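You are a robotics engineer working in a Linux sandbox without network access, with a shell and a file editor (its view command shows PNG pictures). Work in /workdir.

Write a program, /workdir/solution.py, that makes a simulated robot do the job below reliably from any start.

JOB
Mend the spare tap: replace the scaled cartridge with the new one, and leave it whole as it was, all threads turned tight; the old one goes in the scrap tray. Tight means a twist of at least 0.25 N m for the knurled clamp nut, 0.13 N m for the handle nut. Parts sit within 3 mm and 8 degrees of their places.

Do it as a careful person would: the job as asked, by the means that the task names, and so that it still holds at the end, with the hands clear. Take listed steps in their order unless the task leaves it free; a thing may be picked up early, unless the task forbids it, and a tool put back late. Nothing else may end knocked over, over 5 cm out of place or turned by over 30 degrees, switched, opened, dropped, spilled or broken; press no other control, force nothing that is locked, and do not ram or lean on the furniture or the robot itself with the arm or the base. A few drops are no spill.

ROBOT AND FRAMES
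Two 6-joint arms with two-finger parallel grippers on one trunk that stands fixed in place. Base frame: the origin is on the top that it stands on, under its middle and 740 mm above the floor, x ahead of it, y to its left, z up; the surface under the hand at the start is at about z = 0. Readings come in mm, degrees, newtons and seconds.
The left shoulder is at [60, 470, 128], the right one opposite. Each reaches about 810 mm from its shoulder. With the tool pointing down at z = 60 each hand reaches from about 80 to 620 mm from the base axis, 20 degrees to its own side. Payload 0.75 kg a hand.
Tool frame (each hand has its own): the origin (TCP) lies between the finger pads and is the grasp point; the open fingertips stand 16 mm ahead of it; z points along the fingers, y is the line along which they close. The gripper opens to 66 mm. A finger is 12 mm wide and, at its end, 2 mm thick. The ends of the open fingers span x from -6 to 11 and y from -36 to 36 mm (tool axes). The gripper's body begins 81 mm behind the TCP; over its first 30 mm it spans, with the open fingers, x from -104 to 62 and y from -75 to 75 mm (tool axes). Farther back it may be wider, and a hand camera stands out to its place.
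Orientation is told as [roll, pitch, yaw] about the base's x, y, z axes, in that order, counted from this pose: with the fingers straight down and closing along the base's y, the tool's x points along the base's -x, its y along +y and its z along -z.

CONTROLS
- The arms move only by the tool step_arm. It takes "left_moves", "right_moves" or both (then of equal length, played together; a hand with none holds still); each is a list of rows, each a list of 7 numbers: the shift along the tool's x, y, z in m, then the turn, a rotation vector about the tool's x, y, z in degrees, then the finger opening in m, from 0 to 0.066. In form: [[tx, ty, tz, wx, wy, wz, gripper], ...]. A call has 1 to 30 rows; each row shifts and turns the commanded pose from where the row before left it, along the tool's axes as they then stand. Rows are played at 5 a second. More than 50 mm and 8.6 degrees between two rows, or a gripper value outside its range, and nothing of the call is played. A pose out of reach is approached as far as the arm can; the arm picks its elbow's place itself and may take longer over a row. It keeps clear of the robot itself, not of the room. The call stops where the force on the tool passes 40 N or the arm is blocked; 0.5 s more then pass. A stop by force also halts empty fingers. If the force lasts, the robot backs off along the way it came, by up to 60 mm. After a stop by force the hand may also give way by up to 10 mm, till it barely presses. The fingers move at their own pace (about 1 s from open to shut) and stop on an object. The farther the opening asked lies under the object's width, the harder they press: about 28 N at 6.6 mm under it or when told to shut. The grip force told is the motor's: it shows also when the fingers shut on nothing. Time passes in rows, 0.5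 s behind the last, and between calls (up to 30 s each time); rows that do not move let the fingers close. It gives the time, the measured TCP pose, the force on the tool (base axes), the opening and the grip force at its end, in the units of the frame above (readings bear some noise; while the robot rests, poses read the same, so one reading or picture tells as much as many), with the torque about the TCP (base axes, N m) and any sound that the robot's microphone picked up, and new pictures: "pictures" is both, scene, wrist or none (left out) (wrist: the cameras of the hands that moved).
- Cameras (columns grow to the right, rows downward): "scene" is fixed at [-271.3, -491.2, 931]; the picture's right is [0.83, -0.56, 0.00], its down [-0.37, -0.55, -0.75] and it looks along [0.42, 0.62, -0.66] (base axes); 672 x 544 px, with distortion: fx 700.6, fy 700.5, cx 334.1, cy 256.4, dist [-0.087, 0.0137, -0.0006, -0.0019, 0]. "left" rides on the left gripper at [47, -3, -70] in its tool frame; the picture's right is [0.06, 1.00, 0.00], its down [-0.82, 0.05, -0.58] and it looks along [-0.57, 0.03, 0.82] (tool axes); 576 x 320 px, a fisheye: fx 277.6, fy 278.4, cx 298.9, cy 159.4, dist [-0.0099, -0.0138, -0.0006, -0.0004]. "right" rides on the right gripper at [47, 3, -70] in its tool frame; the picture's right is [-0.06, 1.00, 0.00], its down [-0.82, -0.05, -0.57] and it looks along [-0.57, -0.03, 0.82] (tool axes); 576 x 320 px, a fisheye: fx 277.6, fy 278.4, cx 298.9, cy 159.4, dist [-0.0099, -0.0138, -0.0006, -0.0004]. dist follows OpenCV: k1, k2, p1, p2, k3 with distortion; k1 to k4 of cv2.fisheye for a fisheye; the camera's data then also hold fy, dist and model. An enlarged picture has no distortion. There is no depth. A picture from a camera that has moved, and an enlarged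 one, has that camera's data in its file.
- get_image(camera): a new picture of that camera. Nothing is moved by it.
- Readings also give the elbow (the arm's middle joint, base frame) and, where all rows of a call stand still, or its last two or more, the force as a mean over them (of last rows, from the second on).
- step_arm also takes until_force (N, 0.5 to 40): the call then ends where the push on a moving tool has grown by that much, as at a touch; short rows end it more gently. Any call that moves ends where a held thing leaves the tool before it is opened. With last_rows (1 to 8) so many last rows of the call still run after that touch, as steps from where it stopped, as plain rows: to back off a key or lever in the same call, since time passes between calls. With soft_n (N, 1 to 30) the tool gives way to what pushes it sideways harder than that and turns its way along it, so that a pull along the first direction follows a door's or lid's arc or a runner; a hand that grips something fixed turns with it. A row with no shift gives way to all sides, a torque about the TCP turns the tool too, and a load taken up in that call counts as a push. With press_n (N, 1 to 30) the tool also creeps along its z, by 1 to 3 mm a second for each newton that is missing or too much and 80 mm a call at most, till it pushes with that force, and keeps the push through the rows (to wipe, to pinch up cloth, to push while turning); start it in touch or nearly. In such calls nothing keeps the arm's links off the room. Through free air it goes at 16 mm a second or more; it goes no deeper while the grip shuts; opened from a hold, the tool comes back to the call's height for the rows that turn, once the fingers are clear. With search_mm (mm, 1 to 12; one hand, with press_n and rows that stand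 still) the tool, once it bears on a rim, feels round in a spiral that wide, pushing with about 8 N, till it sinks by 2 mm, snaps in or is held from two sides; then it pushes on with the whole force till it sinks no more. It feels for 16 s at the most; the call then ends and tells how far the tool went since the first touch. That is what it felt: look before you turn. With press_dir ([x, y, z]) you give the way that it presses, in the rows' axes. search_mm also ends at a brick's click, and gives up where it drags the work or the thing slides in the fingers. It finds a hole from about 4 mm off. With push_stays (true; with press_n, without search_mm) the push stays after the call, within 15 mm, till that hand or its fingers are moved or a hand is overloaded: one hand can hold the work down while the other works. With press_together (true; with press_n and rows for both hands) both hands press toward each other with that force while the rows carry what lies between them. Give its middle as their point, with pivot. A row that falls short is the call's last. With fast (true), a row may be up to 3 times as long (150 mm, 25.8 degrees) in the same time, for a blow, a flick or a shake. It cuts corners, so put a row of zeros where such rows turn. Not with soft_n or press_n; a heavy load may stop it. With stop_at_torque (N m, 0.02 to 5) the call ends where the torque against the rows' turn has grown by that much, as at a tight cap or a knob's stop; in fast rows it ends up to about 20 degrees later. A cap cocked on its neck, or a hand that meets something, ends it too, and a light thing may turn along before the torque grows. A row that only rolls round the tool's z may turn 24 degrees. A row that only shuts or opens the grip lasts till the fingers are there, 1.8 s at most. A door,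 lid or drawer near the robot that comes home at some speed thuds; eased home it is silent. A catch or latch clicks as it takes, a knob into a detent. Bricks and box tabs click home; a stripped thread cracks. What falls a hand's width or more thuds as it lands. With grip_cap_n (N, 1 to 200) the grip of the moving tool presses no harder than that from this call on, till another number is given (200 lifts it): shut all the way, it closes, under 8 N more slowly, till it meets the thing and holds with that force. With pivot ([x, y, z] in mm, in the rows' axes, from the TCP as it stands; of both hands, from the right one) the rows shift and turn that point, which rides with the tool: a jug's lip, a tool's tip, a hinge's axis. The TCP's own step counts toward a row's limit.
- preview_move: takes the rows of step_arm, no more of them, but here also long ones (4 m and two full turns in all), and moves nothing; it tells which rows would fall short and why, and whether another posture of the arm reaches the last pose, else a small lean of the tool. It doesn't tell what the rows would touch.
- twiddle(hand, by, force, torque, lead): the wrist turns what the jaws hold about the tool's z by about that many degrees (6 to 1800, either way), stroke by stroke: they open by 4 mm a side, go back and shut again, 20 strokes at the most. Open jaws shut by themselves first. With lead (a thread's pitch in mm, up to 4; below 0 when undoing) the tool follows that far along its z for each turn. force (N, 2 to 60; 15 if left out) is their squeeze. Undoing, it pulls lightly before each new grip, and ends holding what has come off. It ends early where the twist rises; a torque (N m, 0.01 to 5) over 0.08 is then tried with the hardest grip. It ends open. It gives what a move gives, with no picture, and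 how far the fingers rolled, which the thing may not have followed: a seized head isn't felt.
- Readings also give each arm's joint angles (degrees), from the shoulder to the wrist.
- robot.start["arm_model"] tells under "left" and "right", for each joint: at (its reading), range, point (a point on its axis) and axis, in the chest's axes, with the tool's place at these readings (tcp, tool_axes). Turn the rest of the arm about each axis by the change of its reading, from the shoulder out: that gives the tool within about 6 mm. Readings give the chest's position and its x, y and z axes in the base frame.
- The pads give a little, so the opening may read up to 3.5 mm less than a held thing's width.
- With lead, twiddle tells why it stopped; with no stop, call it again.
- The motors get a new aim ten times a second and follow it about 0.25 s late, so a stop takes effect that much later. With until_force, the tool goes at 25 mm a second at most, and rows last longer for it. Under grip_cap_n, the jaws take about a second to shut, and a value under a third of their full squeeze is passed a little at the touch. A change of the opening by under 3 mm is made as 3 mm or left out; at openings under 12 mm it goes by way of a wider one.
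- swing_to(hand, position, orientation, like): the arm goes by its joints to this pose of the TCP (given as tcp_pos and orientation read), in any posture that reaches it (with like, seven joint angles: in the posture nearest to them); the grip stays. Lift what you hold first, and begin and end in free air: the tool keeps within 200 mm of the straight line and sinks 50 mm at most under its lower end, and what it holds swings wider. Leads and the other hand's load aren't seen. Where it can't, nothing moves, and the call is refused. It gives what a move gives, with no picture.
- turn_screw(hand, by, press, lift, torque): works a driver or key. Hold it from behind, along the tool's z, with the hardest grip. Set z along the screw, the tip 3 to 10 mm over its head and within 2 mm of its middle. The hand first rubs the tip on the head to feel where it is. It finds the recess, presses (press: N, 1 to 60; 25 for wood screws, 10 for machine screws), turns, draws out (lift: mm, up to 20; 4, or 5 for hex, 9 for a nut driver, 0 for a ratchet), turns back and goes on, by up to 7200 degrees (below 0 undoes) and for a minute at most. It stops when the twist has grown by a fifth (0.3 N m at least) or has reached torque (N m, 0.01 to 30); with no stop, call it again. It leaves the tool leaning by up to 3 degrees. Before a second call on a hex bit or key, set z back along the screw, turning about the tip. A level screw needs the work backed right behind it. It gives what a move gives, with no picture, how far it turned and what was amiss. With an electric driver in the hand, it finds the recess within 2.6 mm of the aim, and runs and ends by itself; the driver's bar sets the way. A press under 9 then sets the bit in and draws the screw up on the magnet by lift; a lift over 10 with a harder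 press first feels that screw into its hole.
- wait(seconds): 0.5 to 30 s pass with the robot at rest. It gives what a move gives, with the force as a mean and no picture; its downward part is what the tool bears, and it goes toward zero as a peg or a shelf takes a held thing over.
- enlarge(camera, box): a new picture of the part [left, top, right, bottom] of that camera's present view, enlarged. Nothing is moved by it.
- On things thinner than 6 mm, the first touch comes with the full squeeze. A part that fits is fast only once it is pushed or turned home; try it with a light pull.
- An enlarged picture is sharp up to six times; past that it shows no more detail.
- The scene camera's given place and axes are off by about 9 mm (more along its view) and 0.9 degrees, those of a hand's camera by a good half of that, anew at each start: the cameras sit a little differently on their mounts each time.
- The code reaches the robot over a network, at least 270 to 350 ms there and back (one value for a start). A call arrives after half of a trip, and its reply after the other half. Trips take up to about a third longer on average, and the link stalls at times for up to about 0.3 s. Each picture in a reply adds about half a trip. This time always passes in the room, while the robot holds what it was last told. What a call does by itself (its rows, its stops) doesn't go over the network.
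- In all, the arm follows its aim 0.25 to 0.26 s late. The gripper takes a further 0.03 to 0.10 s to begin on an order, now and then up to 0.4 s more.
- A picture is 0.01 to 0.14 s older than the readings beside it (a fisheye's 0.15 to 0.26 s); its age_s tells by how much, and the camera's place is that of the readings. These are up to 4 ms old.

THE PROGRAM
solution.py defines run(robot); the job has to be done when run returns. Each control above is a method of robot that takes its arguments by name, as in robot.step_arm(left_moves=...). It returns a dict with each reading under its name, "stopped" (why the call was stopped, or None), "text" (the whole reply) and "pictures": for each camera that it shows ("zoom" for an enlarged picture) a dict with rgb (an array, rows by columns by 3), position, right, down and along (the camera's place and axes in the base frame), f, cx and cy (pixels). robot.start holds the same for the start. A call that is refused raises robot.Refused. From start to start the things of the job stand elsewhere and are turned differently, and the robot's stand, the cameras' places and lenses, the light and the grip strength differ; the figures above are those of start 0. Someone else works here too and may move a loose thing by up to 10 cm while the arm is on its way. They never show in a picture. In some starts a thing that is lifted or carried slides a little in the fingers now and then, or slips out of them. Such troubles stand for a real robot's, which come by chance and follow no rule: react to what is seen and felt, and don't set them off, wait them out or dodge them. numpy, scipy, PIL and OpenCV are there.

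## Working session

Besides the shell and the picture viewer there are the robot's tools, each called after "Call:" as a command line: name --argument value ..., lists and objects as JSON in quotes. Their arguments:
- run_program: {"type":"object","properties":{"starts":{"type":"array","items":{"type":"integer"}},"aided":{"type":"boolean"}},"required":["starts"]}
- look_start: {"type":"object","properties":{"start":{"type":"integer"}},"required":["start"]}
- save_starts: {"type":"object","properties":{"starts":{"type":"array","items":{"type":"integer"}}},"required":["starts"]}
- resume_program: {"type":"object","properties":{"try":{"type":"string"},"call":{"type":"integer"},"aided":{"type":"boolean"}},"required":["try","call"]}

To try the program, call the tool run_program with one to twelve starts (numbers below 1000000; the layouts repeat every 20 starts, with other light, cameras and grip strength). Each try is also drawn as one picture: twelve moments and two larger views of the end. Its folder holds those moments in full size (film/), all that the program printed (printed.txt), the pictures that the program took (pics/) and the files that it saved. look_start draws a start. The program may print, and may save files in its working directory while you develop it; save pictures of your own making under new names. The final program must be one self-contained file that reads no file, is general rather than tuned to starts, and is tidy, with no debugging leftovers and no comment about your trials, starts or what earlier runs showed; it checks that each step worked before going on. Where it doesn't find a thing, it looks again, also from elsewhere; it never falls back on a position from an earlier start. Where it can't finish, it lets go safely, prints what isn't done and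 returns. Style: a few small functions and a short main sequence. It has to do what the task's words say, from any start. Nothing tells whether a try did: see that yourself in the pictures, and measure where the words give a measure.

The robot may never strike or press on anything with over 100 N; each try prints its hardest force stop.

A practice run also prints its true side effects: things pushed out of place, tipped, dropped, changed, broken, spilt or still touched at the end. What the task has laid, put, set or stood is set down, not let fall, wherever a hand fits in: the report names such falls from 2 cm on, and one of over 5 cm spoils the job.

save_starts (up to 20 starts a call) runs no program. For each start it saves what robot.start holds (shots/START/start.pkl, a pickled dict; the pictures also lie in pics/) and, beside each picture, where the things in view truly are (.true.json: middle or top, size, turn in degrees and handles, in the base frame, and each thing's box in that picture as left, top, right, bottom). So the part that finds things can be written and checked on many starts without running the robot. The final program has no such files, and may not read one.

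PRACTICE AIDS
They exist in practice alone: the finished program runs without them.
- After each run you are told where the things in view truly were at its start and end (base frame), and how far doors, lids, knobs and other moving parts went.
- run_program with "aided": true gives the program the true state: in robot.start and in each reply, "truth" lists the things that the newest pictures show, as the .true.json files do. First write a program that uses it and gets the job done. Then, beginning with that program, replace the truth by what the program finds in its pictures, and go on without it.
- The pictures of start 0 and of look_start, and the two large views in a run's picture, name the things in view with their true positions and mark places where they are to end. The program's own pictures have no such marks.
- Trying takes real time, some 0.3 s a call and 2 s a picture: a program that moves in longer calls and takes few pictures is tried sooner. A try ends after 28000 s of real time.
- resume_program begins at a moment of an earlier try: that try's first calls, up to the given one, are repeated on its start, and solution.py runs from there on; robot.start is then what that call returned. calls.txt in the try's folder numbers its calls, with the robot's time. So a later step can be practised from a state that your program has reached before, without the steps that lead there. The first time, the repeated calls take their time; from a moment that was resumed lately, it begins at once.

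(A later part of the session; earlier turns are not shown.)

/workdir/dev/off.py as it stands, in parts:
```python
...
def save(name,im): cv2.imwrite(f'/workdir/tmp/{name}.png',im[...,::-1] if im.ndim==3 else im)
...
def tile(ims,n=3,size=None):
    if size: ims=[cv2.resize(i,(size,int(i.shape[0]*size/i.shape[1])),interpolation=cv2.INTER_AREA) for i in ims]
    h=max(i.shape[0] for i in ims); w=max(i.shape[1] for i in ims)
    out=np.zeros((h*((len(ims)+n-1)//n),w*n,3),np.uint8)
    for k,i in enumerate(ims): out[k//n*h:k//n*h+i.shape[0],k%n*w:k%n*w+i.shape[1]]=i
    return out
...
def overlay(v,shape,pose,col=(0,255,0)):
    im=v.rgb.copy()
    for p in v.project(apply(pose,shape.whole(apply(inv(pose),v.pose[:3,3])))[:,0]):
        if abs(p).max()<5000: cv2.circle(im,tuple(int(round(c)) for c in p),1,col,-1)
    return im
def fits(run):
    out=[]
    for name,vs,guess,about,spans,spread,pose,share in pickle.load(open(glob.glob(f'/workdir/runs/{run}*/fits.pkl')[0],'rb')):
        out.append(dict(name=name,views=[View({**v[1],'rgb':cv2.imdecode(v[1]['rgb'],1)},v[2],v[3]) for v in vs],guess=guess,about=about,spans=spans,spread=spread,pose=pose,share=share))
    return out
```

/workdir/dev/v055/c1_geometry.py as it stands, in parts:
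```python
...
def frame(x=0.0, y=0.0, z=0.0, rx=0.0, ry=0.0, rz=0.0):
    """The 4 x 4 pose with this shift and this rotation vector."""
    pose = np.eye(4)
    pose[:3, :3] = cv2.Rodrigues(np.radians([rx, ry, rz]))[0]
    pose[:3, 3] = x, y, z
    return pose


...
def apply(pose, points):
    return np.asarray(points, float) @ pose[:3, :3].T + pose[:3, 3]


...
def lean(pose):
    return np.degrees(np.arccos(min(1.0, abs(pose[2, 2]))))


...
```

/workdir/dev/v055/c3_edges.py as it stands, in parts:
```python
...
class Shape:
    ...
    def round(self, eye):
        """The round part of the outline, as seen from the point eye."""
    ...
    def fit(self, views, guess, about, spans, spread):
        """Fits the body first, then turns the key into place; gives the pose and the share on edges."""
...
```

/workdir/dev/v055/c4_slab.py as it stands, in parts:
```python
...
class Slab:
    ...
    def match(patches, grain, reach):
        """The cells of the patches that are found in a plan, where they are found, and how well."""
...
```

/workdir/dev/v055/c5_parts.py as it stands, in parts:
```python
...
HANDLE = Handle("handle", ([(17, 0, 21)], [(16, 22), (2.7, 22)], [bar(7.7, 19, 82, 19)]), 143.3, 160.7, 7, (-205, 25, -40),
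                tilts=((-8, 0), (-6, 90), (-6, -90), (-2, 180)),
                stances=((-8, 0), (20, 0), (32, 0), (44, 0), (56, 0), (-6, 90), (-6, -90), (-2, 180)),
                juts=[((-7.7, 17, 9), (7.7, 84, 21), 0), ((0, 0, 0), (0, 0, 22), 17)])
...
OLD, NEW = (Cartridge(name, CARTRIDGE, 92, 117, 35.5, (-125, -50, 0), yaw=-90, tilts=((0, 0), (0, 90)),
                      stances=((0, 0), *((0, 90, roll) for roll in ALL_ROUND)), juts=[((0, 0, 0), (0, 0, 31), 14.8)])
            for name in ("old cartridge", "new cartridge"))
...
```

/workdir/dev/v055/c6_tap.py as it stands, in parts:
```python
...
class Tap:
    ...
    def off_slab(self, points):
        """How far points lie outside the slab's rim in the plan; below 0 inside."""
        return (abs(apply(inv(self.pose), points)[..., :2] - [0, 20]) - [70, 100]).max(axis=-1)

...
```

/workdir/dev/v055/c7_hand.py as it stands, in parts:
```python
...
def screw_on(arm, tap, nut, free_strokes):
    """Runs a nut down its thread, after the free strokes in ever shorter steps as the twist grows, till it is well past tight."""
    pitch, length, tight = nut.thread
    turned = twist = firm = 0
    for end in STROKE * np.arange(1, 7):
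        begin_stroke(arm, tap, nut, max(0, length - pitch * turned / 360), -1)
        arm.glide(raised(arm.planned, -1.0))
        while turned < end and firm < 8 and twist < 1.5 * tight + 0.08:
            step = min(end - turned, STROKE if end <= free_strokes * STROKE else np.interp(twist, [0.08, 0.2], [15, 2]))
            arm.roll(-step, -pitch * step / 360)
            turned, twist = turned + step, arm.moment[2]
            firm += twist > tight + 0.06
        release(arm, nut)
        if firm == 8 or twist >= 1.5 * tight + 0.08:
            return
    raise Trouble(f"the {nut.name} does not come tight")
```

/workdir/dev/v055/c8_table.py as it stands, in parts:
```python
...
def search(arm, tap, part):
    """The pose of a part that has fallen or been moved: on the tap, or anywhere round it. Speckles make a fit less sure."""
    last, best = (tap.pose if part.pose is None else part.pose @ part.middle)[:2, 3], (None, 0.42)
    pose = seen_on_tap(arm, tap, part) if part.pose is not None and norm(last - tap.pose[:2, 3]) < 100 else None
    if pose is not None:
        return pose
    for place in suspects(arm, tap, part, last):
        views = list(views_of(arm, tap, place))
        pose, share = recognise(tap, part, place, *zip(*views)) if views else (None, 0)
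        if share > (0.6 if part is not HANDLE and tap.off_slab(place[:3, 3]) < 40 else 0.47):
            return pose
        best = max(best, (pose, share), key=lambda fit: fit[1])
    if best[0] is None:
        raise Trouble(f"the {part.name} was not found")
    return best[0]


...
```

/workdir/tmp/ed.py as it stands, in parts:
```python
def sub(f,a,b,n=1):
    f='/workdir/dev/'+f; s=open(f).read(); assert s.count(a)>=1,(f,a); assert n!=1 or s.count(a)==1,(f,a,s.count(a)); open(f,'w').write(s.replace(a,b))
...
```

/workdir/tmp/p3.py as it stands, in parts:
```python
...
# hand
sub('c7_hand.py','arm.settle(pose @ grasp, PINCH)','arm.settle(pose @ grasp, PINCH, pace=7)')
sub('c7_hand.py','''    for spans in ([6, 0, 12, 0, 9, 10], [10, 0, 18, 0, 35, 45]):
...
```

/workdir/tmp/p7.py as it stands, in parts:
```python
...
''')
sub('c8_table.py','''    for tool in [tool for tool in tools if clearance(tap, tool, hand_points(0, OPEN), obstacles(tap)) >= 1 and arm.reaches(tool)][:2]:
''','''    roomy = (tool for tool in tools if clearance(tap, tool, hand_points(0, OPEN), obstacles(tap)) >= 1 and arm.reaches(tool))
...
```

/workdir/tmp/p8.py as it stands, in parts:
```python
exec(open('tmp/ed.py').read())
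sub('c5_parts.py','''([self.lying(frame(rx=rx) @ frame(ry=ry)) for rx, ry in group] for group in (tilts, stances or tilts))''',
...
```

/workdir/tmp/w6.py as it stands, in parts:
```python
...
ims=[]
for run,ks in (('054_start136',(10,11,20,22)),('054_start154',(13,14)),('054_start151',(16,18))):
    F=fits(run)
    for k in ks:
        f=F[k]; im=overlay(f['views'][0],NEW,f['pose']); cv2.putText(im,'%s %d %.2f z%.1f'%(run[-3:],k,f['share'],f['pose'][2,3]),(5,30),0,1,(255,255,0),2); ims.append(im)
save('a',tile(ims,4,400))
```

```bash
cd /workdir && cat dev/off.py; cat dev/tr.py; for s in 136 142 143 147 151 154; do echo "== $s"; ls runs/054_start$s | grep -v "^fit[0-9]" | tr '\n' ' '; echo; grep -v "every row is" runs/054_start$s/out.txt | grep "RESULT\|Mishap\|DROP\|fell\|LATE\|recognise\|search" | cut -c1-200 | head -40; done
```

```text
import sys,pickle,glob,os
ns={}
src=''.join(open(f).read() for f in sorted(glob.glob('/workdir/dev/c[0-9]*_*.py')))
exec(compile(src,'core','exec'),globals())
np.set_printoptions(precision=2, suppress=True, linewidth=160)
def unplain(v):
    if isinstance(v,tuple) and len(v)==4 and isinstance(v[0],str) and v[0]=='View': return View(v[1],v[2],v[3])
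    if isinstance(v,list): return [unplain(x) for x in v]
    return v
def load(run):
    st,log,K=pickle.load(open(f'/workdir/runs/{run}/log.pkl','rb')); return st,log,{k:unplain(v) for k,v in K.items()}
def save(name,im): cv2.imwrite(f'/workdir/tmp/{name}.png',im[...,::-1] if im.ndim==3 else im)
class Fake:
    def __init__(s,st): s.start=st
def tile(ims,n=3,size=None):
    if size: ims=[cv2.resize(i,(size,int(i.shape[0]*size/i.shape[1])),interpolation=cv2.INTER_AREA) for i in ims]
    h=max(i.shape[0] for i in ims); w=max(i.shape[1] for i in ims)
    out=np.zeros((h*((len(ims)+n-1)//n),w*n,3),np.uint8)
    for k,i in enumerate(ims): out[k//n*h:k//n*h+i.shape[0],k%n*w:k%n*w+i.shape[1]]=i
    return out
def field(v):
    if not hasattr(v,'fld'):
        s=tones(v); gx,gy=cv2.Sobel(s,-1,1,0)/8,cv2.Sobel(s,-1,0,1)/8
        xx,yy,xy=(gx*gx).sum(2),(gy*gy).sum(2),(gx*gy).sum(2)
        v.fld=np.dstack([xx-yy,2*xy])/(xx+yy+0.02**2)[...,None]
    return v.fld
def circ(r,z,n=90):
    t=np.linspace(0,2*np.pi,n,endpoint=False)[:,None]+[0,0.002]
    return np.dstack([r*np.cos(t),r*np.sin(t),np.full(t.shape,float(z))])
def cscore(V,T,r,z):
    s=0
    for v in V:
        p,n,ins=across(v,apply(T,circ(r,z))); d=np.c_[n[:,0]**2-n[:,1]**2,2*n[:,0]*n[:,1]]
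        s+=np.mean((sample(field(v),p[None])[0]*d).sum(1)*ins)
    return s/len(V)
def peaks(V,T,rs,zs,n=12):
    S=np.array([[cscore(V,T,r,z) for r in rs] for z in zs]).astype(np.float32)
    m=(S==cv2.dilate(S,np.ones((7,5))))
    out=sorted([(round(float(S[i,j]),2),round(float(rs[j]),2),round(float(zs[i]),2)) for i,j in zip(*np.nonzero(m))],reverse=True)[:n]
    return out,S
def draw(v,pieces,col=(0,255,0),im=None):
    im=v.rgb.copy() if im is None else im
    for p in v.project(pieces[:,0]):
        if abs(p).max()<5000: im[max(0,int(round(p[1]))):int(round(p[1]))+1,max(0,int(round(p[0]))):int(round(p[0]))+1]=col; cv2.circle(im,tuple(int(round(c)) for c in p),1,col,-1)
    return im
def overlay(v,shape,pose,col=(0,255,0)):
    im=v.rgb.copy()
    for p in v.project(apply(pose,shape.whole(apply(inv(pose),v.pose[:3,3])))[:,0]):
        if abs(p).max()<5000: cv2.circle(im,tuple(int(round(c)) for c in p),1,col,-1)
    return im
def fits(run):
    out=[]
    for name,vs,guess,about,spans,spread,pose,share in pickle.load(open(glob.glob(f'/workdir/runs/{run}*/fits.pkl')[0],'rb')):
        out.append(dict(name=name,views=[View({**v[1],'rgb':cv2.imdecode(v[1]['rgb'],1)},v[2],v[3]) for v in vs],guess=guess,about=about,spans=spans,spread=spread,pose=pose,share=share))
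    return out
def traces():
    for n in ('fit_mount','find_slab','survey','close_on','inspect','loosen','sink','set_down','take_off','find_tray','tray_place','way_up','lift','drag','find_lug','pick_up','put_on','seen_on_tap','lug_side','screw_on','press_home','recognise','search','empty_hand'): trace(globals(),n,n not in('close_on','sink','set_down','take_off','lug_side','way_up','pick_up'))
    trace(Tap,'sight'); trace(Arm,'stir')
    r=Arm.roll
    def roll(a,angle,*x,**k):
        ok=r(a,angle,*x,**k); print('    roll %.1f'%angle,'Mz %.2f'%a.moment[2],'F',a.force,'w',a.width,'g',a.reply['left_grip_force'],'j7 %.1f'%a.joints[5]); return ok
    Arm.roll=roll
    rec=empty_hand
    def recover2(a,tap,part):
        G['tr']=G.get('tr',0)+1
        state(a,'TROUBLE',tap.pose); tell(a,'cartridge','nut','ring','dome','handle','tray','tap'); keep_state(a,tap,'trouble%d'%G['tr'])
        return rec(a,tap,part)
    globals()['empty_hand']=recover2
    att=attempt
    def attempt2(step,a,tap,part):
        if 'cal' not in G: G['cal']=1; KEEP['survey']=tap.survey; KEEP['T0']=tap.pose; print('offsets',a.offsets,'slab',tap.slab.height,len(tap.slab.patches),'NEW',NEW.pose is not None,'tray',tap.tray is not None); keep_state(a,tap,'cal')
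        ok=att(step,a,tap,part); keep_state(a,tap,step.__name__+' '+part.name); return ok
    globals()['attempt']=attempt2
    ch=changed
    def changed2(tap,view,before):
        KEEP.setdefault('changed',[]).append([view,before]); return ch(tap,view,before)
    globals()['changed']=changed2
    rg=recognise
    def recognise2(tap,part,place,wide,close):
        KEEP.setdefault('recognise',[]).append([part.name,tap.pose,place,list(wide),list(close)]); return rg(tap,part,place,wide,close)
    globals()['recognise']=recognise2
NAMES={'handle nut':'handle nut','handle':'tap handle','dome cover':'dome cover','stop ring':'stop ring','clamp nut':'clamp nut','old cartridge':'scaled cartridge','new cartridge':'new cartridge'}
def truth_of(a,part):
    for cam in ('scene','left'):
        for t in a.robot.get_image(camera=cam).get('truth',[]):
            if t['name'].endswith(NAMES[part.name]): return t
def rel_truth(a,tap,part,tag):
    t=truth_of(a,part)
    if t is None: print('TRUTH',tag,part.name,'not in view'); return None
    rel=np.array(t['centre'])-[*G['t0'][:2],0]; print('TRUTH',tag,part.name,rel,'tilt',t['tilt'],'yaw',t['yaw']); return rel,t
def believed(tap,part,tag):
    p=inv(tap.pose)@part.pose; print('MINE ',tag,part.name,(p@part.middle)[:3,3],'tilt %.0f'%np.degrees(np.arccos(p[2,2].clip(-1,1))),'yaw %.0f'%heading(p))
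def force_drops(robot,chance,budget):
    """chance(part, start pose, shift) -> probability of a forced drop in this call"""
    rng=np.random.default_rng(int(abs(robot.start['left_tcp_pos'][0]*10+robot.start['left_tcp_pos'][2]*1000))+G.get('seed',0))
    send=Arm.send
    def send2(a,rows,rest,**o):
        part=next((p for p in PARTS if p.held is not None),None)
        if part is not None and a.opening==0 and len(rows)>=3 and budget.get(part,0)>0:
            shift=a.pose[:3,:3]@(np.array(rows)[:,:3].sum(0)*1000)
            if norm(shift)>25 and rng.random()<chance(part,a.pose,shift):
                budget[part]-=1; k=int(rng.integers(1,len(rows)))
                send(a,rows[:k],1); print('DROP',part.name,'tool at',(inv(G['tap'].pose)@a.pose)[:3,3],'n',a.robot.n)
                a.robot.step_arm(left_moves=[[0,0,0,0,0,0,0.066]]*3); a.robot.wait(seconds=3)
                if a.pose[2,3]<120: a.robot.step_arm(left_moves=[[0,0,-0.03,0,0,0,0.066]]*2)
                a.note(a.robot.wait(seconds=1)); a.opening=OPEN; a.aim=a.joints+SAG; a.anchor()
                rel_truth(a,G['tap'],part,'fell')
                raise Trouble('forced drop')
        return send(a,rows,rest,**o)
    Arm.send=send2
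    se=search
    def search2(a,tap,part):
        pose=se(a,tap,part); old,part.pose=part.pose,pose; believed(tap,part,'found'); rel_truth(a,tap,part,'found'); part.pose=old; return pose
    globals()['search']=search2
    ft=find_tap
    def find_tap2(a):
        G['t0']=np.array([t for t in robot.start['truth'] if t['name']=='handle nut'][0]['centre']); G['tap']=ft(a); return G['tap']
    globals()['find_tap']=find_tap2
== 136
calls.txt film film.png fits.pkl log.pkl out.txt pics printed.txt solution.py state_<lambda> new cartridge.pkl state_cal.pkl state_drop0.pkl state_trouble1.pkl 
RESULT 0 True n 141
DROP at -63 -46 n 143
TRUTH fell new cartridge [-137. -117.   14.] tilt 90 yaw -24.0
search new cartridge -> [214.93 138.34   0.05  -1.03   0.12  -1.5 ] n 242 t 523
Mishap: the new cartridge is not in the fingers.
search new cartridge -> [151.09 126.59  17.4   92.69  15.74 -50.92] n 284 t 618
  search new cartridge -> [124.36 162.81  17.41  84.53  62.8  -93.31] n 322 t 701
  search new cartridge -> [105.67 206.64  17.66  92.97  22.99 -61.52] n 370 t 805
  search new cartridge -> [104.51 220.58  17.05  96.62  -3.46 -71.9 ] n 416 t 869
LATE
== 142
calls.txt film film.png fits.pkl log.pkl out.txt pics printed.txt solution.py state_<lambda> new cartridge.pkl state_cal.pkl state_drop0.pkl state_drop1.pkl state_drop2.pkl 
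RESULT 0 True n 138
DROP at -106 -78 n 141
TRUTH fell new cartridge [-107.   37.   17.] tilt 90 yaw 178.0
search new cartridge -> [217.91 197.69  16.34 -70.87  63.92  62.32] n 201 t 414
RESULT 1 True n 282
DROP at -68 -59 n 284
TRUTH fell new cartridge [-128. -147.   14.] tilt 90 yaw -11.0
search new cartridge -> [ 208.06   98.33   14.55   55.17   97.31 -106.35] n 312 t 610
  search new cartridge -> [ 181.12   74.28   16.93   49.31  105.08 -113.94] n 348 t 692
RESULT 2 True n 403
DROP at -61 -50 n 405
TRUTH fell new cartridge [ -61. -157.   17.] tilt 90 yaw -179.0
search new cartridge -> [265.04  89.08  17.29  69.66  69.   -68.11] n 434 t 885
LATE
== 143
calls.txt film film.png fits.pkl log.pkl out.txt pics printed.txt solution.py state_<lambda> new cartridge.pkl state_cal.pkl state_drop0.pkl state_drop1.pkl state_drop2.pkl state_drop3.pkl 
RESULT 0 True n 75
DROP at -92 -61 n 77
TRUTH fell new cartridge [ -90. -141.   17.] tilt 90 yaw -179.0
search new cartridge -> [171.34  52.77  13.98  59.31  80.92 -81.1 ] n 101 t 252
  search new cartridge -> [164.54  16.96  16.34  64.92  75.06 -73.94] n 146 t 342
RESULT 1 True n 256
DROP at -26 -58 n 258
TRUTH fell new cartridge [ -25. -166.   17.] tilt 90 yaw -180.0
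search new cartridge -> [237.09  27.93  15.21  70.1   68.36 -67.98] n 288 t 617
RESULT 2 True n 394
DROP at -75 -69 n 396
TRUTH fell new cartridge [-212.  -14.   14.] tilt 90 yaw -159.0
search new cartridge -> [ 67.49  99.67  15.61 -91.86  25.16  56.05] n 424 t 859
RESULT 3 True n 487
DROP at -71 -86 n 489
TRUTH fell new cartridge [-121.  -73.   14.] tilt 90 yaw -83.0
LATE
== 147
calls.txt film film.png fits.pkl log.pkl out.txt pics printed.txt solution.py state_<lambda> new cartridge.pkl state_cal.pkl state_drop0.pkl state_trouble1.pkl state_trouble2.pkl state_trouble3.pkl state_trouble4.pkl 
RESULT 0 True n 79
DROP at -58 -92 n 81
TRUTH fell new cartridge [ -59. -330.   17.] tilt 90 yaw 178.0
search new cartridge -> [ 246.34 -136.07   14.5    68.1    71.23  -74.74] n 99 t 235
  search new cartridge -> [ 247.59 -146.16   15.27   72.29   71.33  -80.18] n 199 t 360
Mishap: the new cartridge is not in the fingers.
search new cartridge -> [ 250.3  -146.12   15.41   73.04   70.76  -80.9 ] n 269 t 454
  search new cartridge -> [ 231.04 -143.63   14.87   83.47   41.    -40.78] n 395 t 606
   search RAISES Trouble('the new cartridge was not found') n 489
Mishap: the new cartridge was not found.
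 search RAISES Trouble('the new cartridge was not found') n 545
Mishap: the new cartridge was not found.
 search RAISES Trouble('the new cartridge was not found') n 591
Mishap: the new cartridge was not found.
LATE
== 151
calls.txt film film.png fits.pkl log.pkl out.txt pics printed.txt solution.py state_<lambda> new cartridge.pkl state_cal.pkl state_drop0.pkl 
RESULT 0 True n 192
DROP at -61 -52 n 194
TRUTH fell new cartridge [ -11. -156.   15.] tilt 90 yaw -160.0
search new cartridge -> [296.52  34.54  16.25  58.83  74.5  -56.35] n 222 t 426
  search new cartridge -> [251.85  33.56  17.78  60.09  66.05  -2.79] n 255 t 482
  search new cartridge -> [216.84  28.41  16.19  44.44  78.23   9.16] n 282 t 534
  search new cartridge -> [170.56  30.02  17.86  47.79  76.39  11.08] n 318 t 597
  search new cartridge -> [147.85  -5.22  17.39  45.03  78.19   6.41] n 355 t 661
  search new cartridge -> [144.49 -43.85  18.11  45.76  77.28   5.42] n 394 t 728
  search new cartridge -> [143.36 -39.78  17.21  52.45  72.66  -0.66] n 439 t 808
  search new cartridge -> [138.87 -33.59  16.91  50.01  74.62 -16.37] n 476 t 884
  search new cartridge -> [136.06 -31.39  17.86  50.04  74.6  -16.55] n 524 t 976
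LATE
== 154
calls.txt film film.png fits.pkl log.pkl out.txt pics printed.txt solution.py state_<lambda> new cartridge.pkl state_cal.pkl state_drop0.pkl state_drop1.pkl state_trouble1.pkl state_trouble2.pkl 
RESULT 0 True n 193
DROP at -109 -75 n 196
TRUTH fell new cartridge [-111.   27.   17.] tilt 90 yaw 180.0
search new cartridge -> [159.89 189.67  18.8  -67.88  70.12  71.22] n 247 t 458
Mishap: the arm was stopped (stopped in row 5 (left hand): the force on the tool passed its limit at 52 N (the readings are from after the stop); the commanded pose is now the measured one).
search new cartridge -> [159.28 189.37  20.28 -69.18  68.98  68.72] n 288 t 506
RESULT 1 True n 415
DROP at -99 -72 n 417
TRUTH fell new cartridge [-100.   23.   27.] tilt 73 yaw -133.0
 search RAISES Trouble('the new cartridge was not found') n 460
Mishap the new cartridge was not found
Mishap: the new cartridge is not where it was.
search new cartridge -> [234.16 209.04  47.03  80.2   62.19 -84.  ] n 518 t 982
LATE
```

```bash
cd /workdir && cat > tmp/w7.py <<'E'
exec(open('dev/off.py').read())
ims=[]
for run in ('054_start136','054_start142','054_start143','054_start151','054_start154'):
    F=fits(run); n=0
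    for k,f in enumerate(F):
        if f['name']=='new cartridge' and lean(f['guess'])>70 and f['guess'][2,3]<25 and len(f['views'])==1 and f['spread'][2]==1 and f['spans'][0]==6:
            g=f['guess'].copy()
            mid=apply(g,(0,0,41)); ax=g[:3,2]; lev=ax*[1,1,0]; lev/=norm(lev)
            R=frame(0,0,0,*np.degrees(np.cross(ax,lev)))
            g2=frame(mid[0],mid[1],14.8)@R@frame(*-mid)@g
            ab=frame(*(g2@NEW.middle)[:3,3])
            p,s=NEW.fit(f['views'],g2,ab,[8,8,0,0,0,45],[3,3,0.1,0.2,0.2,5])
            print(run[-3:],k,'old z %.1f lean %.0f share %.2f'%(apply(f['pose'],(0,0,20))[2],lean(f['pose']),f['share']),'| new z %.1f share %.2f'%(apply(p,(0,0,20))[2],s),'shift',(apply(p,(0,0,35))-apply(f['pose'],(0,0,35))))
            if n<2:
                im=overlay(f['views'][0],NEW,p); cv2.putText(im,'%s %d %.2f'%(run[-3:],k,s),(5,30),0,1,(255,255,0),2); ims.append(im); n+=1
save('a',tile(ims[:8],4,400))
E
timeout 500 python tmp/w7.py
```

```text
136 25 old z 15.9 lean 90 share 0.64 | new z 14.9 share 0.49 shift [-0.14 -0.31 -1.16]
142 11 old z 17.2 lean 88 share 0.49 | new z 14.8 share 0.40 shift [ 0.9  -1.59 -2.87]
142 18 old z 15.1 lean 90 share 0.54 | new z 14.8 share 0.57 shift [ 0.03  0.07 -0.32]
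142 20 old z 15.9 lean 90 share 0.57 | new z 14.8 share 0.57 shift [ 0.3   0.15 -1.07]
142 27 old z 16.6 lean 90 share 0.50 | new z 14.8 share 0.47 shift [-0.   -1.38 -1.7 ]
143 10 old z 15.5 lean 88 share 0.45 | new z 14.8 share 0.43 shift [-0.17 -0.17 -1.1 ]
143 12 old z 14.0 lean 89 share 0.56 | new z 14.8 share 0.51 shift [ 0.14 -0.17  0.55]
143 20 old z 15.6 lean 90 share 0.51 | new z 14.8 share 0.48 shift [ 0.01 -0.51 -0.79]
143 22 old z 14.4 lean 90 share 0.59 | new z 14.8 share 0.41 shift [ 0.5  -0.82  0.27]
143 23 old z 14.6 lean 90 share 0.52 | new z 14.8 share 0.51 shift [ 0.   -0.02  0.09]
143 30 old z 15.9 lean 90 share 0.62 | new z 14.8 share 0.55 shift [ 0.33 -0.43 -1.13]
154 14 old z 19.8 lean 90 share 0.37 | new z 14.8 share 0.27 shift [ 0.51  0.68 -5.05]
154 17 old z 19.8 lean 90 share 0.49 | new z 14.8 share 0.38 shift [-0.72 -0.14 -4.86]
154 20 old z 18.8 lean 89 share 0.47 | new z 14.8 share 0.38 shift [ 0.04  0.22 -3.75]
```

View /workdir/tmp/a.png

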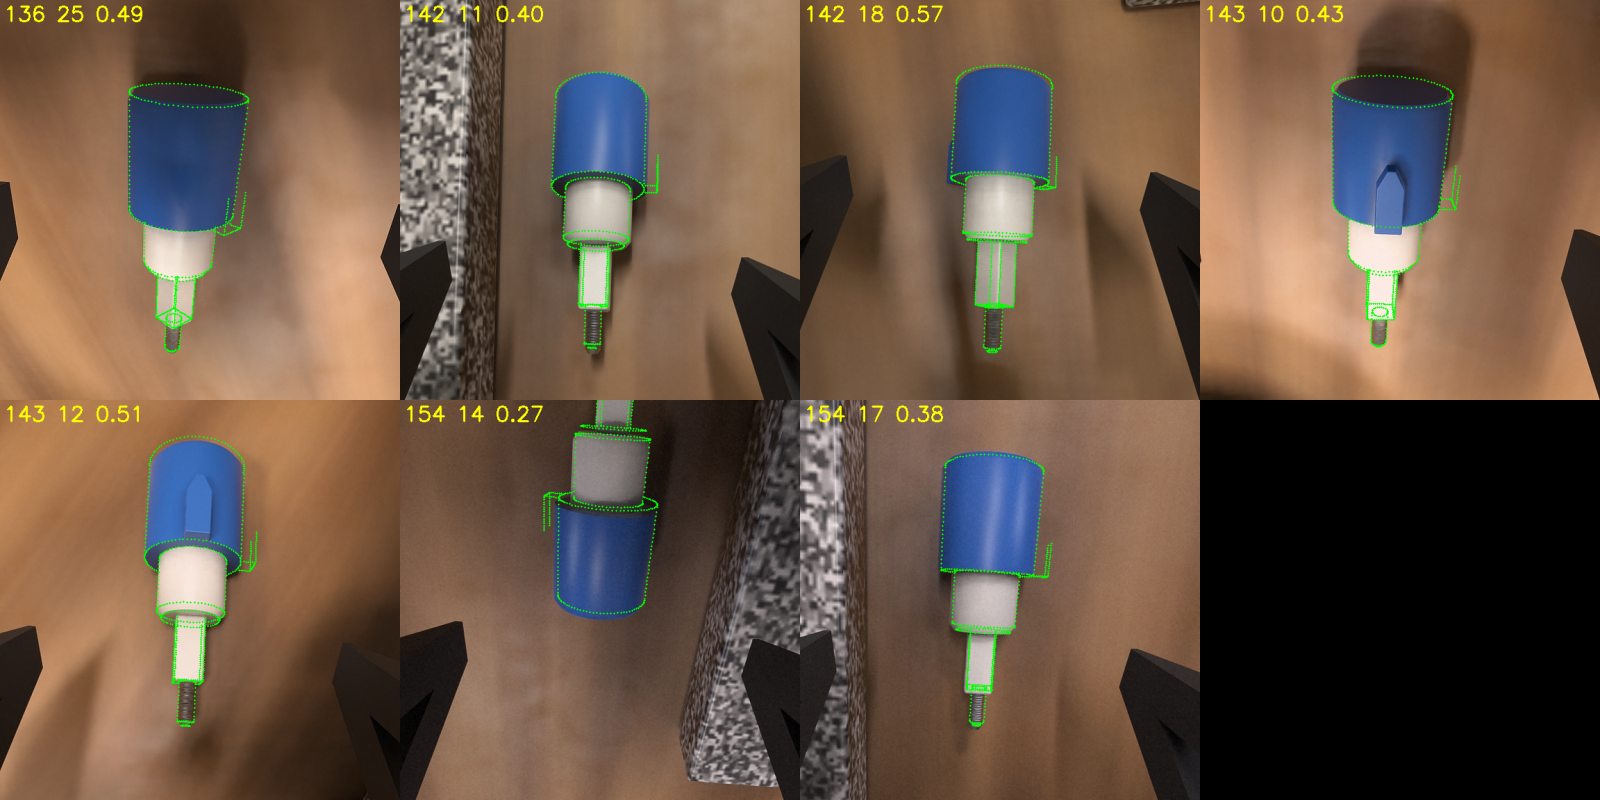

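```bash
cd /workdir && python - <<'E'
import glob,re
rows=[]
for f in sorted(glob.glob('runs/05[123]_*/out.txt')+glob.glob('runs/04[89]_*/out.txt')):
    L=[l for l in open(f,errors='ignore') if 'every row' not in l]
    cur=[]
    for i,l in enumerate(L):
        m=re.match(r'\s*recognise (.*?) \[(.*?)\].*?-> \(\[(.*?)\], ([\d.]+)\)',l)
        if m: cur.append((m.group(1),float(m.group(4)),[float(x) for x in m.group(3).split()][:3]))
        if re.match(r'\s*search ',l):
            if cur and cur[0][0]!='handle':
                nxt=[x.strip()[:70] for x in L[i+1:i+4] if x.startswith(('MINE','TRUTH'))]
                print(f[5:17],cur[0][0],[(s,round(p[2])) for _,s,p in cur],'RAISES' if 'RAISES' in l else '',' | '.join(re.sub(r'\s+',' ',x.split('[')[-1]) for x in nxt))
            cur=[]
E
```

```text
048_start61/ new cartridge [(0.09, 15), (0.27, 15), (0.0, 15), (0.27, 14), (0.36, 47), (0.37, 48), (0.26, 15), (0.11, 16)] RAISES 
048_start61/ new cartridge [(0.11, 15), (0.25, 16), (0.0, 15), (0.22, 14), (0.15, 16), (0.12, 0), (0.39, 48), (0.18, 14)] RAISES 
048_start61/ new cartridge [(0.09, 15), (0.24, 13), (0.0, 15), (0.23, 13), (0.39, 48), (0.18, 0), (0.12, 0)] RAISES 
048_start61/ new cartridge [(0.12, 15), (0.21, 15), (0.0, 15), (0.05, 15), (0.25, -1), (0.13, 15), (0.38, 49), (0.17, 0), (0.24, 0)] RAISES 
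048_start61/ new cartridge [(0.1, 15), (0.24, 16), (0.0, 15), (0.26, 0), (0.01, 15), (0.41, 47), (0.22, 15), (0.14, 14)] RAISES 
048_start67/ stop ring [(0.03, 0), (0.21, 0), (0.11, 0), (0.63, 2)]  
048_start71/ clamp nut [(0.15, 24), (0.93, 2)]  
048_start73/ stop ring [(0.0, 0), (0.11, 0), (0.61, 0)]  
048_start91/ dome cover [(0.09, 27), (0.47, 1)]  
052_start128 handle nut [(0.07, 11), (0.52, 1)]  
053_start132 clamp nut [(0.61, 34)]  -54.53 9.25 44.75] tilt 1 yaw 1 | -56. 9. 44.] tilt 0 yaw -91.0
053_start132 new cartridge [(0.38, 47), (0.52, 16)]   -53. -153.85 14.91] tilt 90 yaw 63 |  -51. -156. 14.] tilt 90 yaw 154.0
053_start132 new cartridge [(0.11, 15), (0.52, 17)]   -56.6 -177.6 17.97] tilt 90 yaw 49 |  -55. -180. 14.] tilt 90 yaw 140.0
053_start132 new cartridge [(0.48, 14)]   -72.66 -184. 13.17] tilt 90 yaw 30 |  -73. -187. 16.] tilt 90 yaw -60.0
053_start132 new cartridge [(0.1, 13), (0.5, 14)]   -85.41 -192.46 14.12] tilt 89 yaw 24 |  -86. -194. 17.] tilt 90 yaw -66.0
053_start132 new cartridge [(0.46, 15), (0.58, 15)]  -105.25 -176.84 13.48] tilt 90 yaw 20 | -107. -176. 14.] tilt 90 yaw 110.0
053_start132 new cartridge [(0.12, 14), (0.55, 14)]  -112.11 -179.89 15.37] tilt 87 yaw 16 | -113. -180. 14.] tilt 90 yaw 109.0
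053_start132 new cartridge [(0.58, 15)]  -111.54 -179.89 14.04] tilt 90 yaw 19 | -113. -180. 14.] tilt 90 yaw 109.0
053_start133 new cartridge [(0.13, 16), (0.55, 18), (0.06, 16), (0.07, 14), (0.01, 15), (0.08, 14), (0.25, 16), (0.36, 48), (0.12, 15)]   -73.38 -127.06 16.71] tilt 91 yaw -75 |  -74. -127. 14.] tilt 90 yaw 14.0
053_start133 new cartridge [(0.1, 15), (0.44, 17), (0.28, 1)] RAISES 
053_start133 new cartridge [(0.16, 15), (0.46, 18), (0.04, 15), (0.23, 17), (0.01, 0), (0.41, 47), (0.12, 15)]   -74.15 -121.31 16.61] tilt 91 yaw -74 |  -76. -122. 14.] tilt 90 yaw 15.0
053_start133 new cartridge [(0.09, 15), (0.46, 16), (0.23, 0), (0.35, 47), (0.37, 15), (0.43, 13), (0.38, 33), (0.12, 16)]   -75.05 -112.8 18.65] tilt 89 yaw -63 |  -76. -113. 14.] tilt 90 yaw 26.0
053_start133 new cartridge [(0.41, 17), (0.45, 16), (0.47, 16), (0.3, 47), (0.48, 14), (0.37, 47), (0.14, 16)]   -92.2 -114.39 16.39] tilt 89 yaw -49 |  -92. -114. 16.] tilt 90 yaw -139.0
053_start133 new cartridge [(0.14, 14), (0.38, 13), (0.39, 14), (0.41, 16), (0.31, 48), (0.35, 48), (0.13, 17)] RAISES 
053_start133 new cartridge [(0.14, 14), (0.39, 14), (0.37, 13), (0.38, 14), (0.33, 47), (0.36, 47), (0.11, 16)] RAISES 
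053_start133 new cartridge [(0.13, 16), (0.35, 13), (0.18, 15), (0.38, 14), (0.4, 14), (0.37, 47), (0.1, 14)] RAISES 
053_start133 new cartridge [(0.18, 16), (0.33, 16), (0.2, 15), (0.38, 13), (0.37, 15), (0.4, 33), (0.01, 15), (0.39, 48), (0.13, 14)] RAISES 
053_start134 clamp nut [(0.72, 2)]  -116.09 7.54 13.2 ] tilt 1 yaw 1 | -116. 7. 11.] tilt 0 yaw -10.0
053_start134 new cartridge [(0.2, 15), (0.45, 16), (0.52, 18)]  -112.57 -192.5 17.96] tilt 90 yaw -86 | -116. -193. 17.] tilt 90 yaw -176.0
053_start134 new cartridge [(0.56, 15)]  -160.97 -156.16 16.68] tilt 89 yaw -84 | -165. -156. 14.] tilt 90 yaw 5.0
053_start134 new cartridge [(0.31, 15), (0.43, 16), (0.17, 14), (0.11, 15), (0.27, 13), (0.13, 15), (0.22, 14), (0.19, 15), (0.36, 47), (0.14, -1)]  -165.63 -138.59 15.17] tilt 90 yaw -95 | -170. -138. 15.] tilt 90 yaw 175.0
053_start134 new cartridge [(0.1, 15), (0.62, 16)]  -178.82 -130.44 17.32] tilt 90 yaw -99 | -183. -129. 14.] tilt 90 yaw -9.0
053_start135 old cartridge [(0.09, 12), (0.41, 34), (0.4, 47), (0.15, 15), (0.11, 14), (0.18, 0), (0.25, 14), (0.01, 15), (0.07, 15)] RAISES 
053_start135 old cartridge [(0.06, 14), (0.4, 48), (0.16, 15), (0.11, 15), (0.17, 15), (0.11, 14), (0.02, 15), (0.33, 0), (0.08, 15)] RAISES 
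053_start135 old cartridge [(0.09, 12), (0.44, 48), (0.18, 16), (0.14, 15), (0.22, 14), (0.25, 15), (0.11, 15), (0.04, 15)]   26.17 -48.7 47.79] tilt 90 yaw -133 |  19. -7. 143.] tilt 43 yaw -152.0
053_start135 old cartridge [(0.43, 47), (0.42, 33), (0.43, 0), (0.46, 14), (0.49, 48), (0.09, 13), (0.31, 14), (0.47, 14), (0.09, 14), (0.45, 14), (0.47, 16), (0.42, 48), (0.15, 15), (0.15, 16), (0.39, 0), (0.1, 15), (0.4, -1), (0.39, 33), (0.39, 0), (0.32, 14)]  -60.35 -8.86 47.28] tilt 90 yaw -103 |  10. 2. 141.] tilt 52 yaw -152.0
053_start135 old cartridge [(0.44, 16), (0.43, 15), (0.51, 14), (0.37, 33), (0.09, 13), (0.43, 48), (0.43, -1), (0.4, 49), (0.44, 34), (0.44, 15), (0.38, 48), (0.39, 1), (0.42, 48), (0.22, 0), (0.18, 15), (0.41, 0), (0.1, 15), (0.01, 15), (0.1, 15), (0.04, 15), (0.1, 15), (0.16, 14), (0.02, 15), (0.09, 15), (0.04, 15), (0.08, 15), (0.3, 16)]   29.11 -68.86 14.72] tilt 90 yaw -176 |  10. 2. 141.] tilt 52 yaw -152.0
053_start135 new cartridge [(0.44, 47), (0.45, 48), (0.42, 0), (0.09, 13), (0.57, 19)]   -66.16 -188.52 19.14] tilt 90 yaw -71 |  -93. -176. 14.] tilt 90 yaw 15.0
053_start135 new cartridge [(0.11, 14), (0.49, 18)]   -72.66 -187.76 18.98] tilt 90 yaw -77 | -100. -174. 14.] tilt 90 yaw 9.0
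053_start135 new cartridge [(0.16, 15), (0.39, 16), (0.5, 15), (0.04, 15), (0.47, 18)]   -74.74 -187.02 17.07] tilt 90 yaw -79 | -102. -173. 14.] tilt 90 yaw 7.0
053_start135 new cartridge [(0.08, 16), (0.52, 16)]   -75.28 -183.97 14.98] tilt 89 yaw -82 | -104. -169. 14.] tilt 90 yaw 5.0
053_start135 new cartridge [(0.57, 16)]   -94.46 -218.08 17.19] tilt 89 yaw -83 | -124. -201. 14.] tilt 90 yaw 2.0
053_start135 new cartridge [(0.11, 14), (0.44, 16), (0.45, 48), (0.04, 15), (0.5, 16)]   -92.6 -223.11 17.42] tilt 89 yaw -82 | -123. -206. 14.] tilt 90 yaw 3.0
053_start135 new cartridge [(0.13, 17), (0.54, 17)]   -92.77 -220.02 17.31] tilt 90 yaw -84 | -122. -203. 14.] tilt 90 yaw 2.0
053_start135 new cartridge [(0.46, 17), (0.5, 15), (0.19, 15), (0.08, 15), (0.13, 16), (0.1, 15), (0.37, 15), (0.41, 49), (0.18, 1), (0.42, 15), (0.09, 13), (0.42, 1), (0.43, 48), (0.43, 49), (0.45, 47), (0.15, 15), (0.2, 15), (0.21, 15), (0.44, 47), (0.4, 34), (0.39, 1), (0.37, 33), (0.39, -1), (0.39, 32), (0.28, 49), (0.11, 16)]  -28.81 -67.89 16.06] tilt 90 yaw -10 | -122. -203. 14.] tilt 90 yaw 2.0
053_start135 new cartridge [(0.43, 14), (0.36, 15), (0.44, 16), (0.33, 48), (0.62, 18)]   -92.92 -219.39 18.4 ] tilt 90 yaw -84 | -122. -203. 14.] tilt 90 yaw 2.0
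053_start135 new cartridge [(0.11, 15), (0.59, 19)]   -93.08 -216.98 18.74] tilt 91 yaw -88 | -123. -201. 14.] tilt 90 yaw -1.0
053_start135 new cartridge [(0.11, 14), (0.6, 19)]   -93.17 -215.59 18.52] tilt 91 yaw -88 | -123. -199. 14.] tilt 90 yaw -1.0
053_start135 new cartridge [(0.11, 15), (0.45, 15), (0.15, 14), (0.43, 48), (0.16, 15), (0.03, 15), (0.51, 16)]   -93.45 -215.93 16.1 ] tilt 89 yaw -87 | -123. -199. 14.] tilt 90 yaw -1.0
053_start135 new cartridge [(0.15, 15), (0.58, 18)]   -95.46 -209.79 18.01] tilt 90 yaw -90 | -125. -193. 14.] tilt 90 yaw -4.0
053_start135 new cartridge [(0.12, 15), (0.53, 18)]   -95.43 -208.61 18.28] tilt 89 yaw -89 | -125. -192. 14.] tilt 90 yaw -4.0
053_start135 new cartridge [(0.13, 13), (0.51, 16)]   -95.56 -203.4 16.77] tilt 89 yaw -89 | -125. -186. 14.] tilt 90 yaw -4.0
053_start135 new cartridge [(0.51, 17)]   -95.25 -203.1 17.22] tilt 89 yaw -90 | -125. -186. 14.] tilt 90 yaw -4.0
053_start135 new cartridge [(0.11, 15), (0.56, 18)]  -107.63 -197.36 17.98] tilt 90 yaw -98 | -135. -179. 14.] tilt 90 yaw -11.0
053_start135 new cartridge [(0.09, 15), (0.62, 17)]  -106.47 -190.47 17.59] tilt 90 yaw -97 | -134. -172. 14.] tilt 90 yaw -11.0
053_start135 new cartridge [(0.11, 15), (0.5, 16)]  -105.95 -185.14 15.36] tilt 90 yaw -95 | -132. -167. 14.] tilt 90 yaw -9.0
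053_start135 new cartridge [(0.43, 15), (0.42, 15), (0.47, 14), (0.44, 17), (0.05, 15), (0.57, 18)]  -126.38 -211.73 15.57] tilt 90 yaw -113 | -156. -192. 14.] tilt 90 yaw -27.0
053_start135 new cartridge [(0.11, 15), (0.46, 16), (0.07, 15), (0.49, 15), (0.45, 16), (0.04, 15), (0.56, 19)]  -126.55 -204.76 18.41] tilt 90 yaw -121 | -156. -185. 14.] tilt 90 yaw -35.0
053_start135 new cartridge [(0.13, 16), (0.41, 15), (0.32, 47), (0.07, 15), (0.51, 19)]  -126.42 -205.24 18.24] tilt 90 yaw -121 | -156. -185. 14.] tilt 90 yaw -35.0
053_start135 new cartridge [(0.58, 16)]  -127.86 -206.37 15.86] tilt 90 yaw -121 | -156. -185. 14.] tilt 90 yaw -35.0
053_start135 new cartridge [(0.09, 14), (0.36, 16), (0.48, 15), (0.04, 15), (0.44, 16), (0.42, 14), (0.42, 15), (0.38, 48), (0.09, 13), (0.37, 33), (0.46, 0), (0.14, 0), (0.4, 48), (0.42, 47), (0.19, 15), (0.15, 13), (0.35, 49), (0.41, 14), (0.42, 33), (0.38, 0), (0.39, 14), (0.44, 0), (0.42, 14), (0.35, 48)]  -28.84 -65.28 14.52] tilt 89 yaw -3 | -160. -180. 15.] tilt 90 yaw -36.0
053_start137 old cartridge [(0.14, 14), (0.12, 14), (0.11, 15)] RAISES 
053_start137 old cartridge [(0.17, 15), (0.05, 0), (0.11, 15)] RAISES 
053_start137 new cartridge [(0.17, 15), (0.39, 13)] RAISES 
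053_start137 new cartridge [(0.15, 15), (0.4, 15)] RAISES 
053_start139 clamp nut [(0.22, 24), (0.79, 1)]  -328.44 -36.33 12.7 ] tilt 0 yaw 1 | -329. -34. 11.] tilt 0 yaw 33.0
053_start139 new cartridge [(0.08, 0), (0.57, 16)]  -234.47 -35.2 16.6 ] tilt 90 yaw 178 | -235. -29. 14.] tilt 90 yaw -93.0
053_start139 new cartridge [(0.14, 13), (0.5, 14)]  -221.24 -30.6 16.05] tilt 89 yaw 164 | -221. -24. 14.] tilt 90 yaw -106.0
053_start139 new cartridge [(0.2, 16), (0.61, 15)]  -210.25 -36.93 14.87] tilt 90 yaw 180 | -212. -31. 16.] tilt 90 yaw 89.0
053_start139 new cartridge [(0.05, 15), (0.51, 17)]  -202.02 -13.71 16.57] tilt 90 yaw -175 | -202. -9. 14.] tilt 90 yaw -85.0
053_start139 new cartridge [(0.08, 15), (0.47, 18)]  -194.74 -8.26 16.88] tilt 91 yaw -170 | -195. -3. 14.] tilt 90 yaw -82.0
053_start139 new cartridge [(0.24, 16), (0.46, 18), (0.18, 15), (0.18, 17), (0.13, 14)] RAISES 
053_start139 new cartridge [(0.27, 16), (0.47, 15)]  -189.75 -14.56 14.72] tilt 89 yaw -171 | -191. -10. 15.] tilt 90 yaw -81.0
053_start139 new cartridge [(0.08, 15), (0.5, 17)]  -178.94 -15.66 17.04] tilt 90 yaw 177 | -179. -10. 16.] tilt 90 yaw 87.0
053_start140 old cartridge [(0.41, 15), (0.1, 15), (0.0, 15), (0.41, 48), (0.17, 16), (0.14, 15), (0.04, 14), (0.56, 16)]   118.53 -173. 17.12] tilt 90 yaw -59 |  113. -176. 14.] tilt 90 yaw 31.0
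053_start140 old cartridge [(0.18, 15), (0.55, 18)]   111.58 -167.08 18.87] tilt 90 yaw -67 |  106. -170. 14.] tilt 90 yaw 23.0
053_start140 old cartridge [(0.17, 14), (0.53, 18)]   108.94 -163.15 18.92] tilt 90 yaw -69 |  104. -166. 14.] tilt 90 yaw 21.0
053_start140 old cartridge [(0.18, 14), (0.48, 17)]   107.86 -162.78 17.07] tilt 90 yaw -70 |  103. -165. 14.] tilt 90 yaw 20.0
053_start140 old cartridge [(0.09, 15), (0.51, 18)]   98.07 -157.55 19.38] tilt 90 yaw -73 |  93. -160. 14.] tilt 90 yaw 17.0
053_start140 old cartridge [(0.2, 18), (0.56, 18)]   95.12 -155.23 19.16] tilt 90 yaw -77 |  90. -157. 14.] tilt 90 yaw 13.0
053_start140 old cartridge [(0.17, 17), (0.48, 17)]   93.4 -151.06 15.17] tilt 90 yaw -81 |  87. -153. 14.] tilt 90 yaw 9.0
053_start140 old cartridge [(0.56, 18)]   93.11 -151.08 19.02] tilt 90 yaw -81 |  87. -153. 14.] tilt 90 yaw 9.0
053_start140 old cartridge [(0.12, 16), (0.54, 18)]   100.34 -147.54 18.13] tilt 90 yaw -83 |  94. -150. 15.] tilt 90 yaw 6.0
053_start141 clamp nut [(0.24, 24), (0.38, 22), (0.27, 23), (0.17, 24), (0.03, 24), (0.16, 24), (0.07, 24), (0.13, 23), (0.21, 24)] RAISES 
053_start141 clamp nut [(0.25, 24), (0.42, 0), (0.29, 24), (0.19, 21), (0.23, 23), (0.13, 24), (0.07, 24), (0.15, 24), (0.21, 24)]  -203.62 -0.83 12.34] tilt 1 yaw 2 | -202. -2. 18.] tilt 158 yaw -175.0
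```

```bash
cd /workdir && cat tmp/ed.py && python - <<'E'
exec(open('tmp/ed.py').read())
sub('c8_table.py','''    last, best = (tap.pose if part.pose is None else part.pose @ part.middle)[:2, 3], (None, 0.42)
''','''    last, best = (tap.pose if part.pose is None else part.pose @ part.middle)[:2, 3], (None, 0.42 if part is HANDLE else 0.34)
''')
sub('c8_table.py','''        if share > (0.6 if part is not HANDLE and tap.off_slab(place[:3, 3]) < 40 else 0.47):
            return pose
''','''        if views and part is not HANDLE and tap.off_slab(apply(pose, part.points)).min() < 10:
            share -= 0.13
        if share > 0.47:
            return pose
''')
sub('c7_hand.py','''        if firm == 8 or twist >= 1.5 * tight + 0.08:
            return
''','''        if firm == 8 or twist >= 1.5 * tight + 0.08:
            print(f"The {nut.name} is tight, at {twist:.2f} N m.")
            return
''')
E
grep -n "def search" -A20 dev/c8_table.py; sh dev/mk.sh e20
```

```text
def sub(f,a,b,n=1):
    f='/workdir/dev/'+f; s=open(f).read(); assert s.count(a)>=1,(f,a); assert n!=1 or s.count(a)==1,(f,a,s.count(a)); open(f,'w').write(s.replace(a,b))
def between(f,a,b,new):
    f='/workdir/dev/'+f; s=open(f).read(); i=s.index(a); j=s.index(b,i) if b else len(s); open(f,'w').write(s[:i]+new+s[j:])
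215:def search(arm, tap, part):
216-    """The pose of a part that has fallen or been moved: on the tap, or anywhere round it. Speckles make a fit less sure."""
217-    last, best = (tap.pose if part.pose is None else part.pose @ part.middle)[:2, 3], (None, 0.42 if part is HANDLE else 0.34)
218-    pose = seen_on_tap(arm, tap, part) if part.pose is not None and norm(last - tap.pose[:2, 3]) < 100 else None
219-    if pose is not None:
220-        return pose
221-    for place in suspects(arm, tap, part, last):
222-        views = list(views_of(arm, tap, place))
223-        pose, share = recognise(tap, part, place, *zip(*views)) if views else (None, 0)
224-        if views and part is not HANDLE and tap.off_slab(apply(pose, part.points)).min() < 10:
225-            share -= 0.13
226-        if share > 0.47:
227-            return pose
228-        best = max(best, (pose, share), key=lambda fit: fit[1])
229-    if best[0] is None:
230-        raise Trouble(f"the {part.name} was not found")
231-    return best[0]
232-
233-
234-# ---------------------------------------------------------------- taking a part from the table
235-
```

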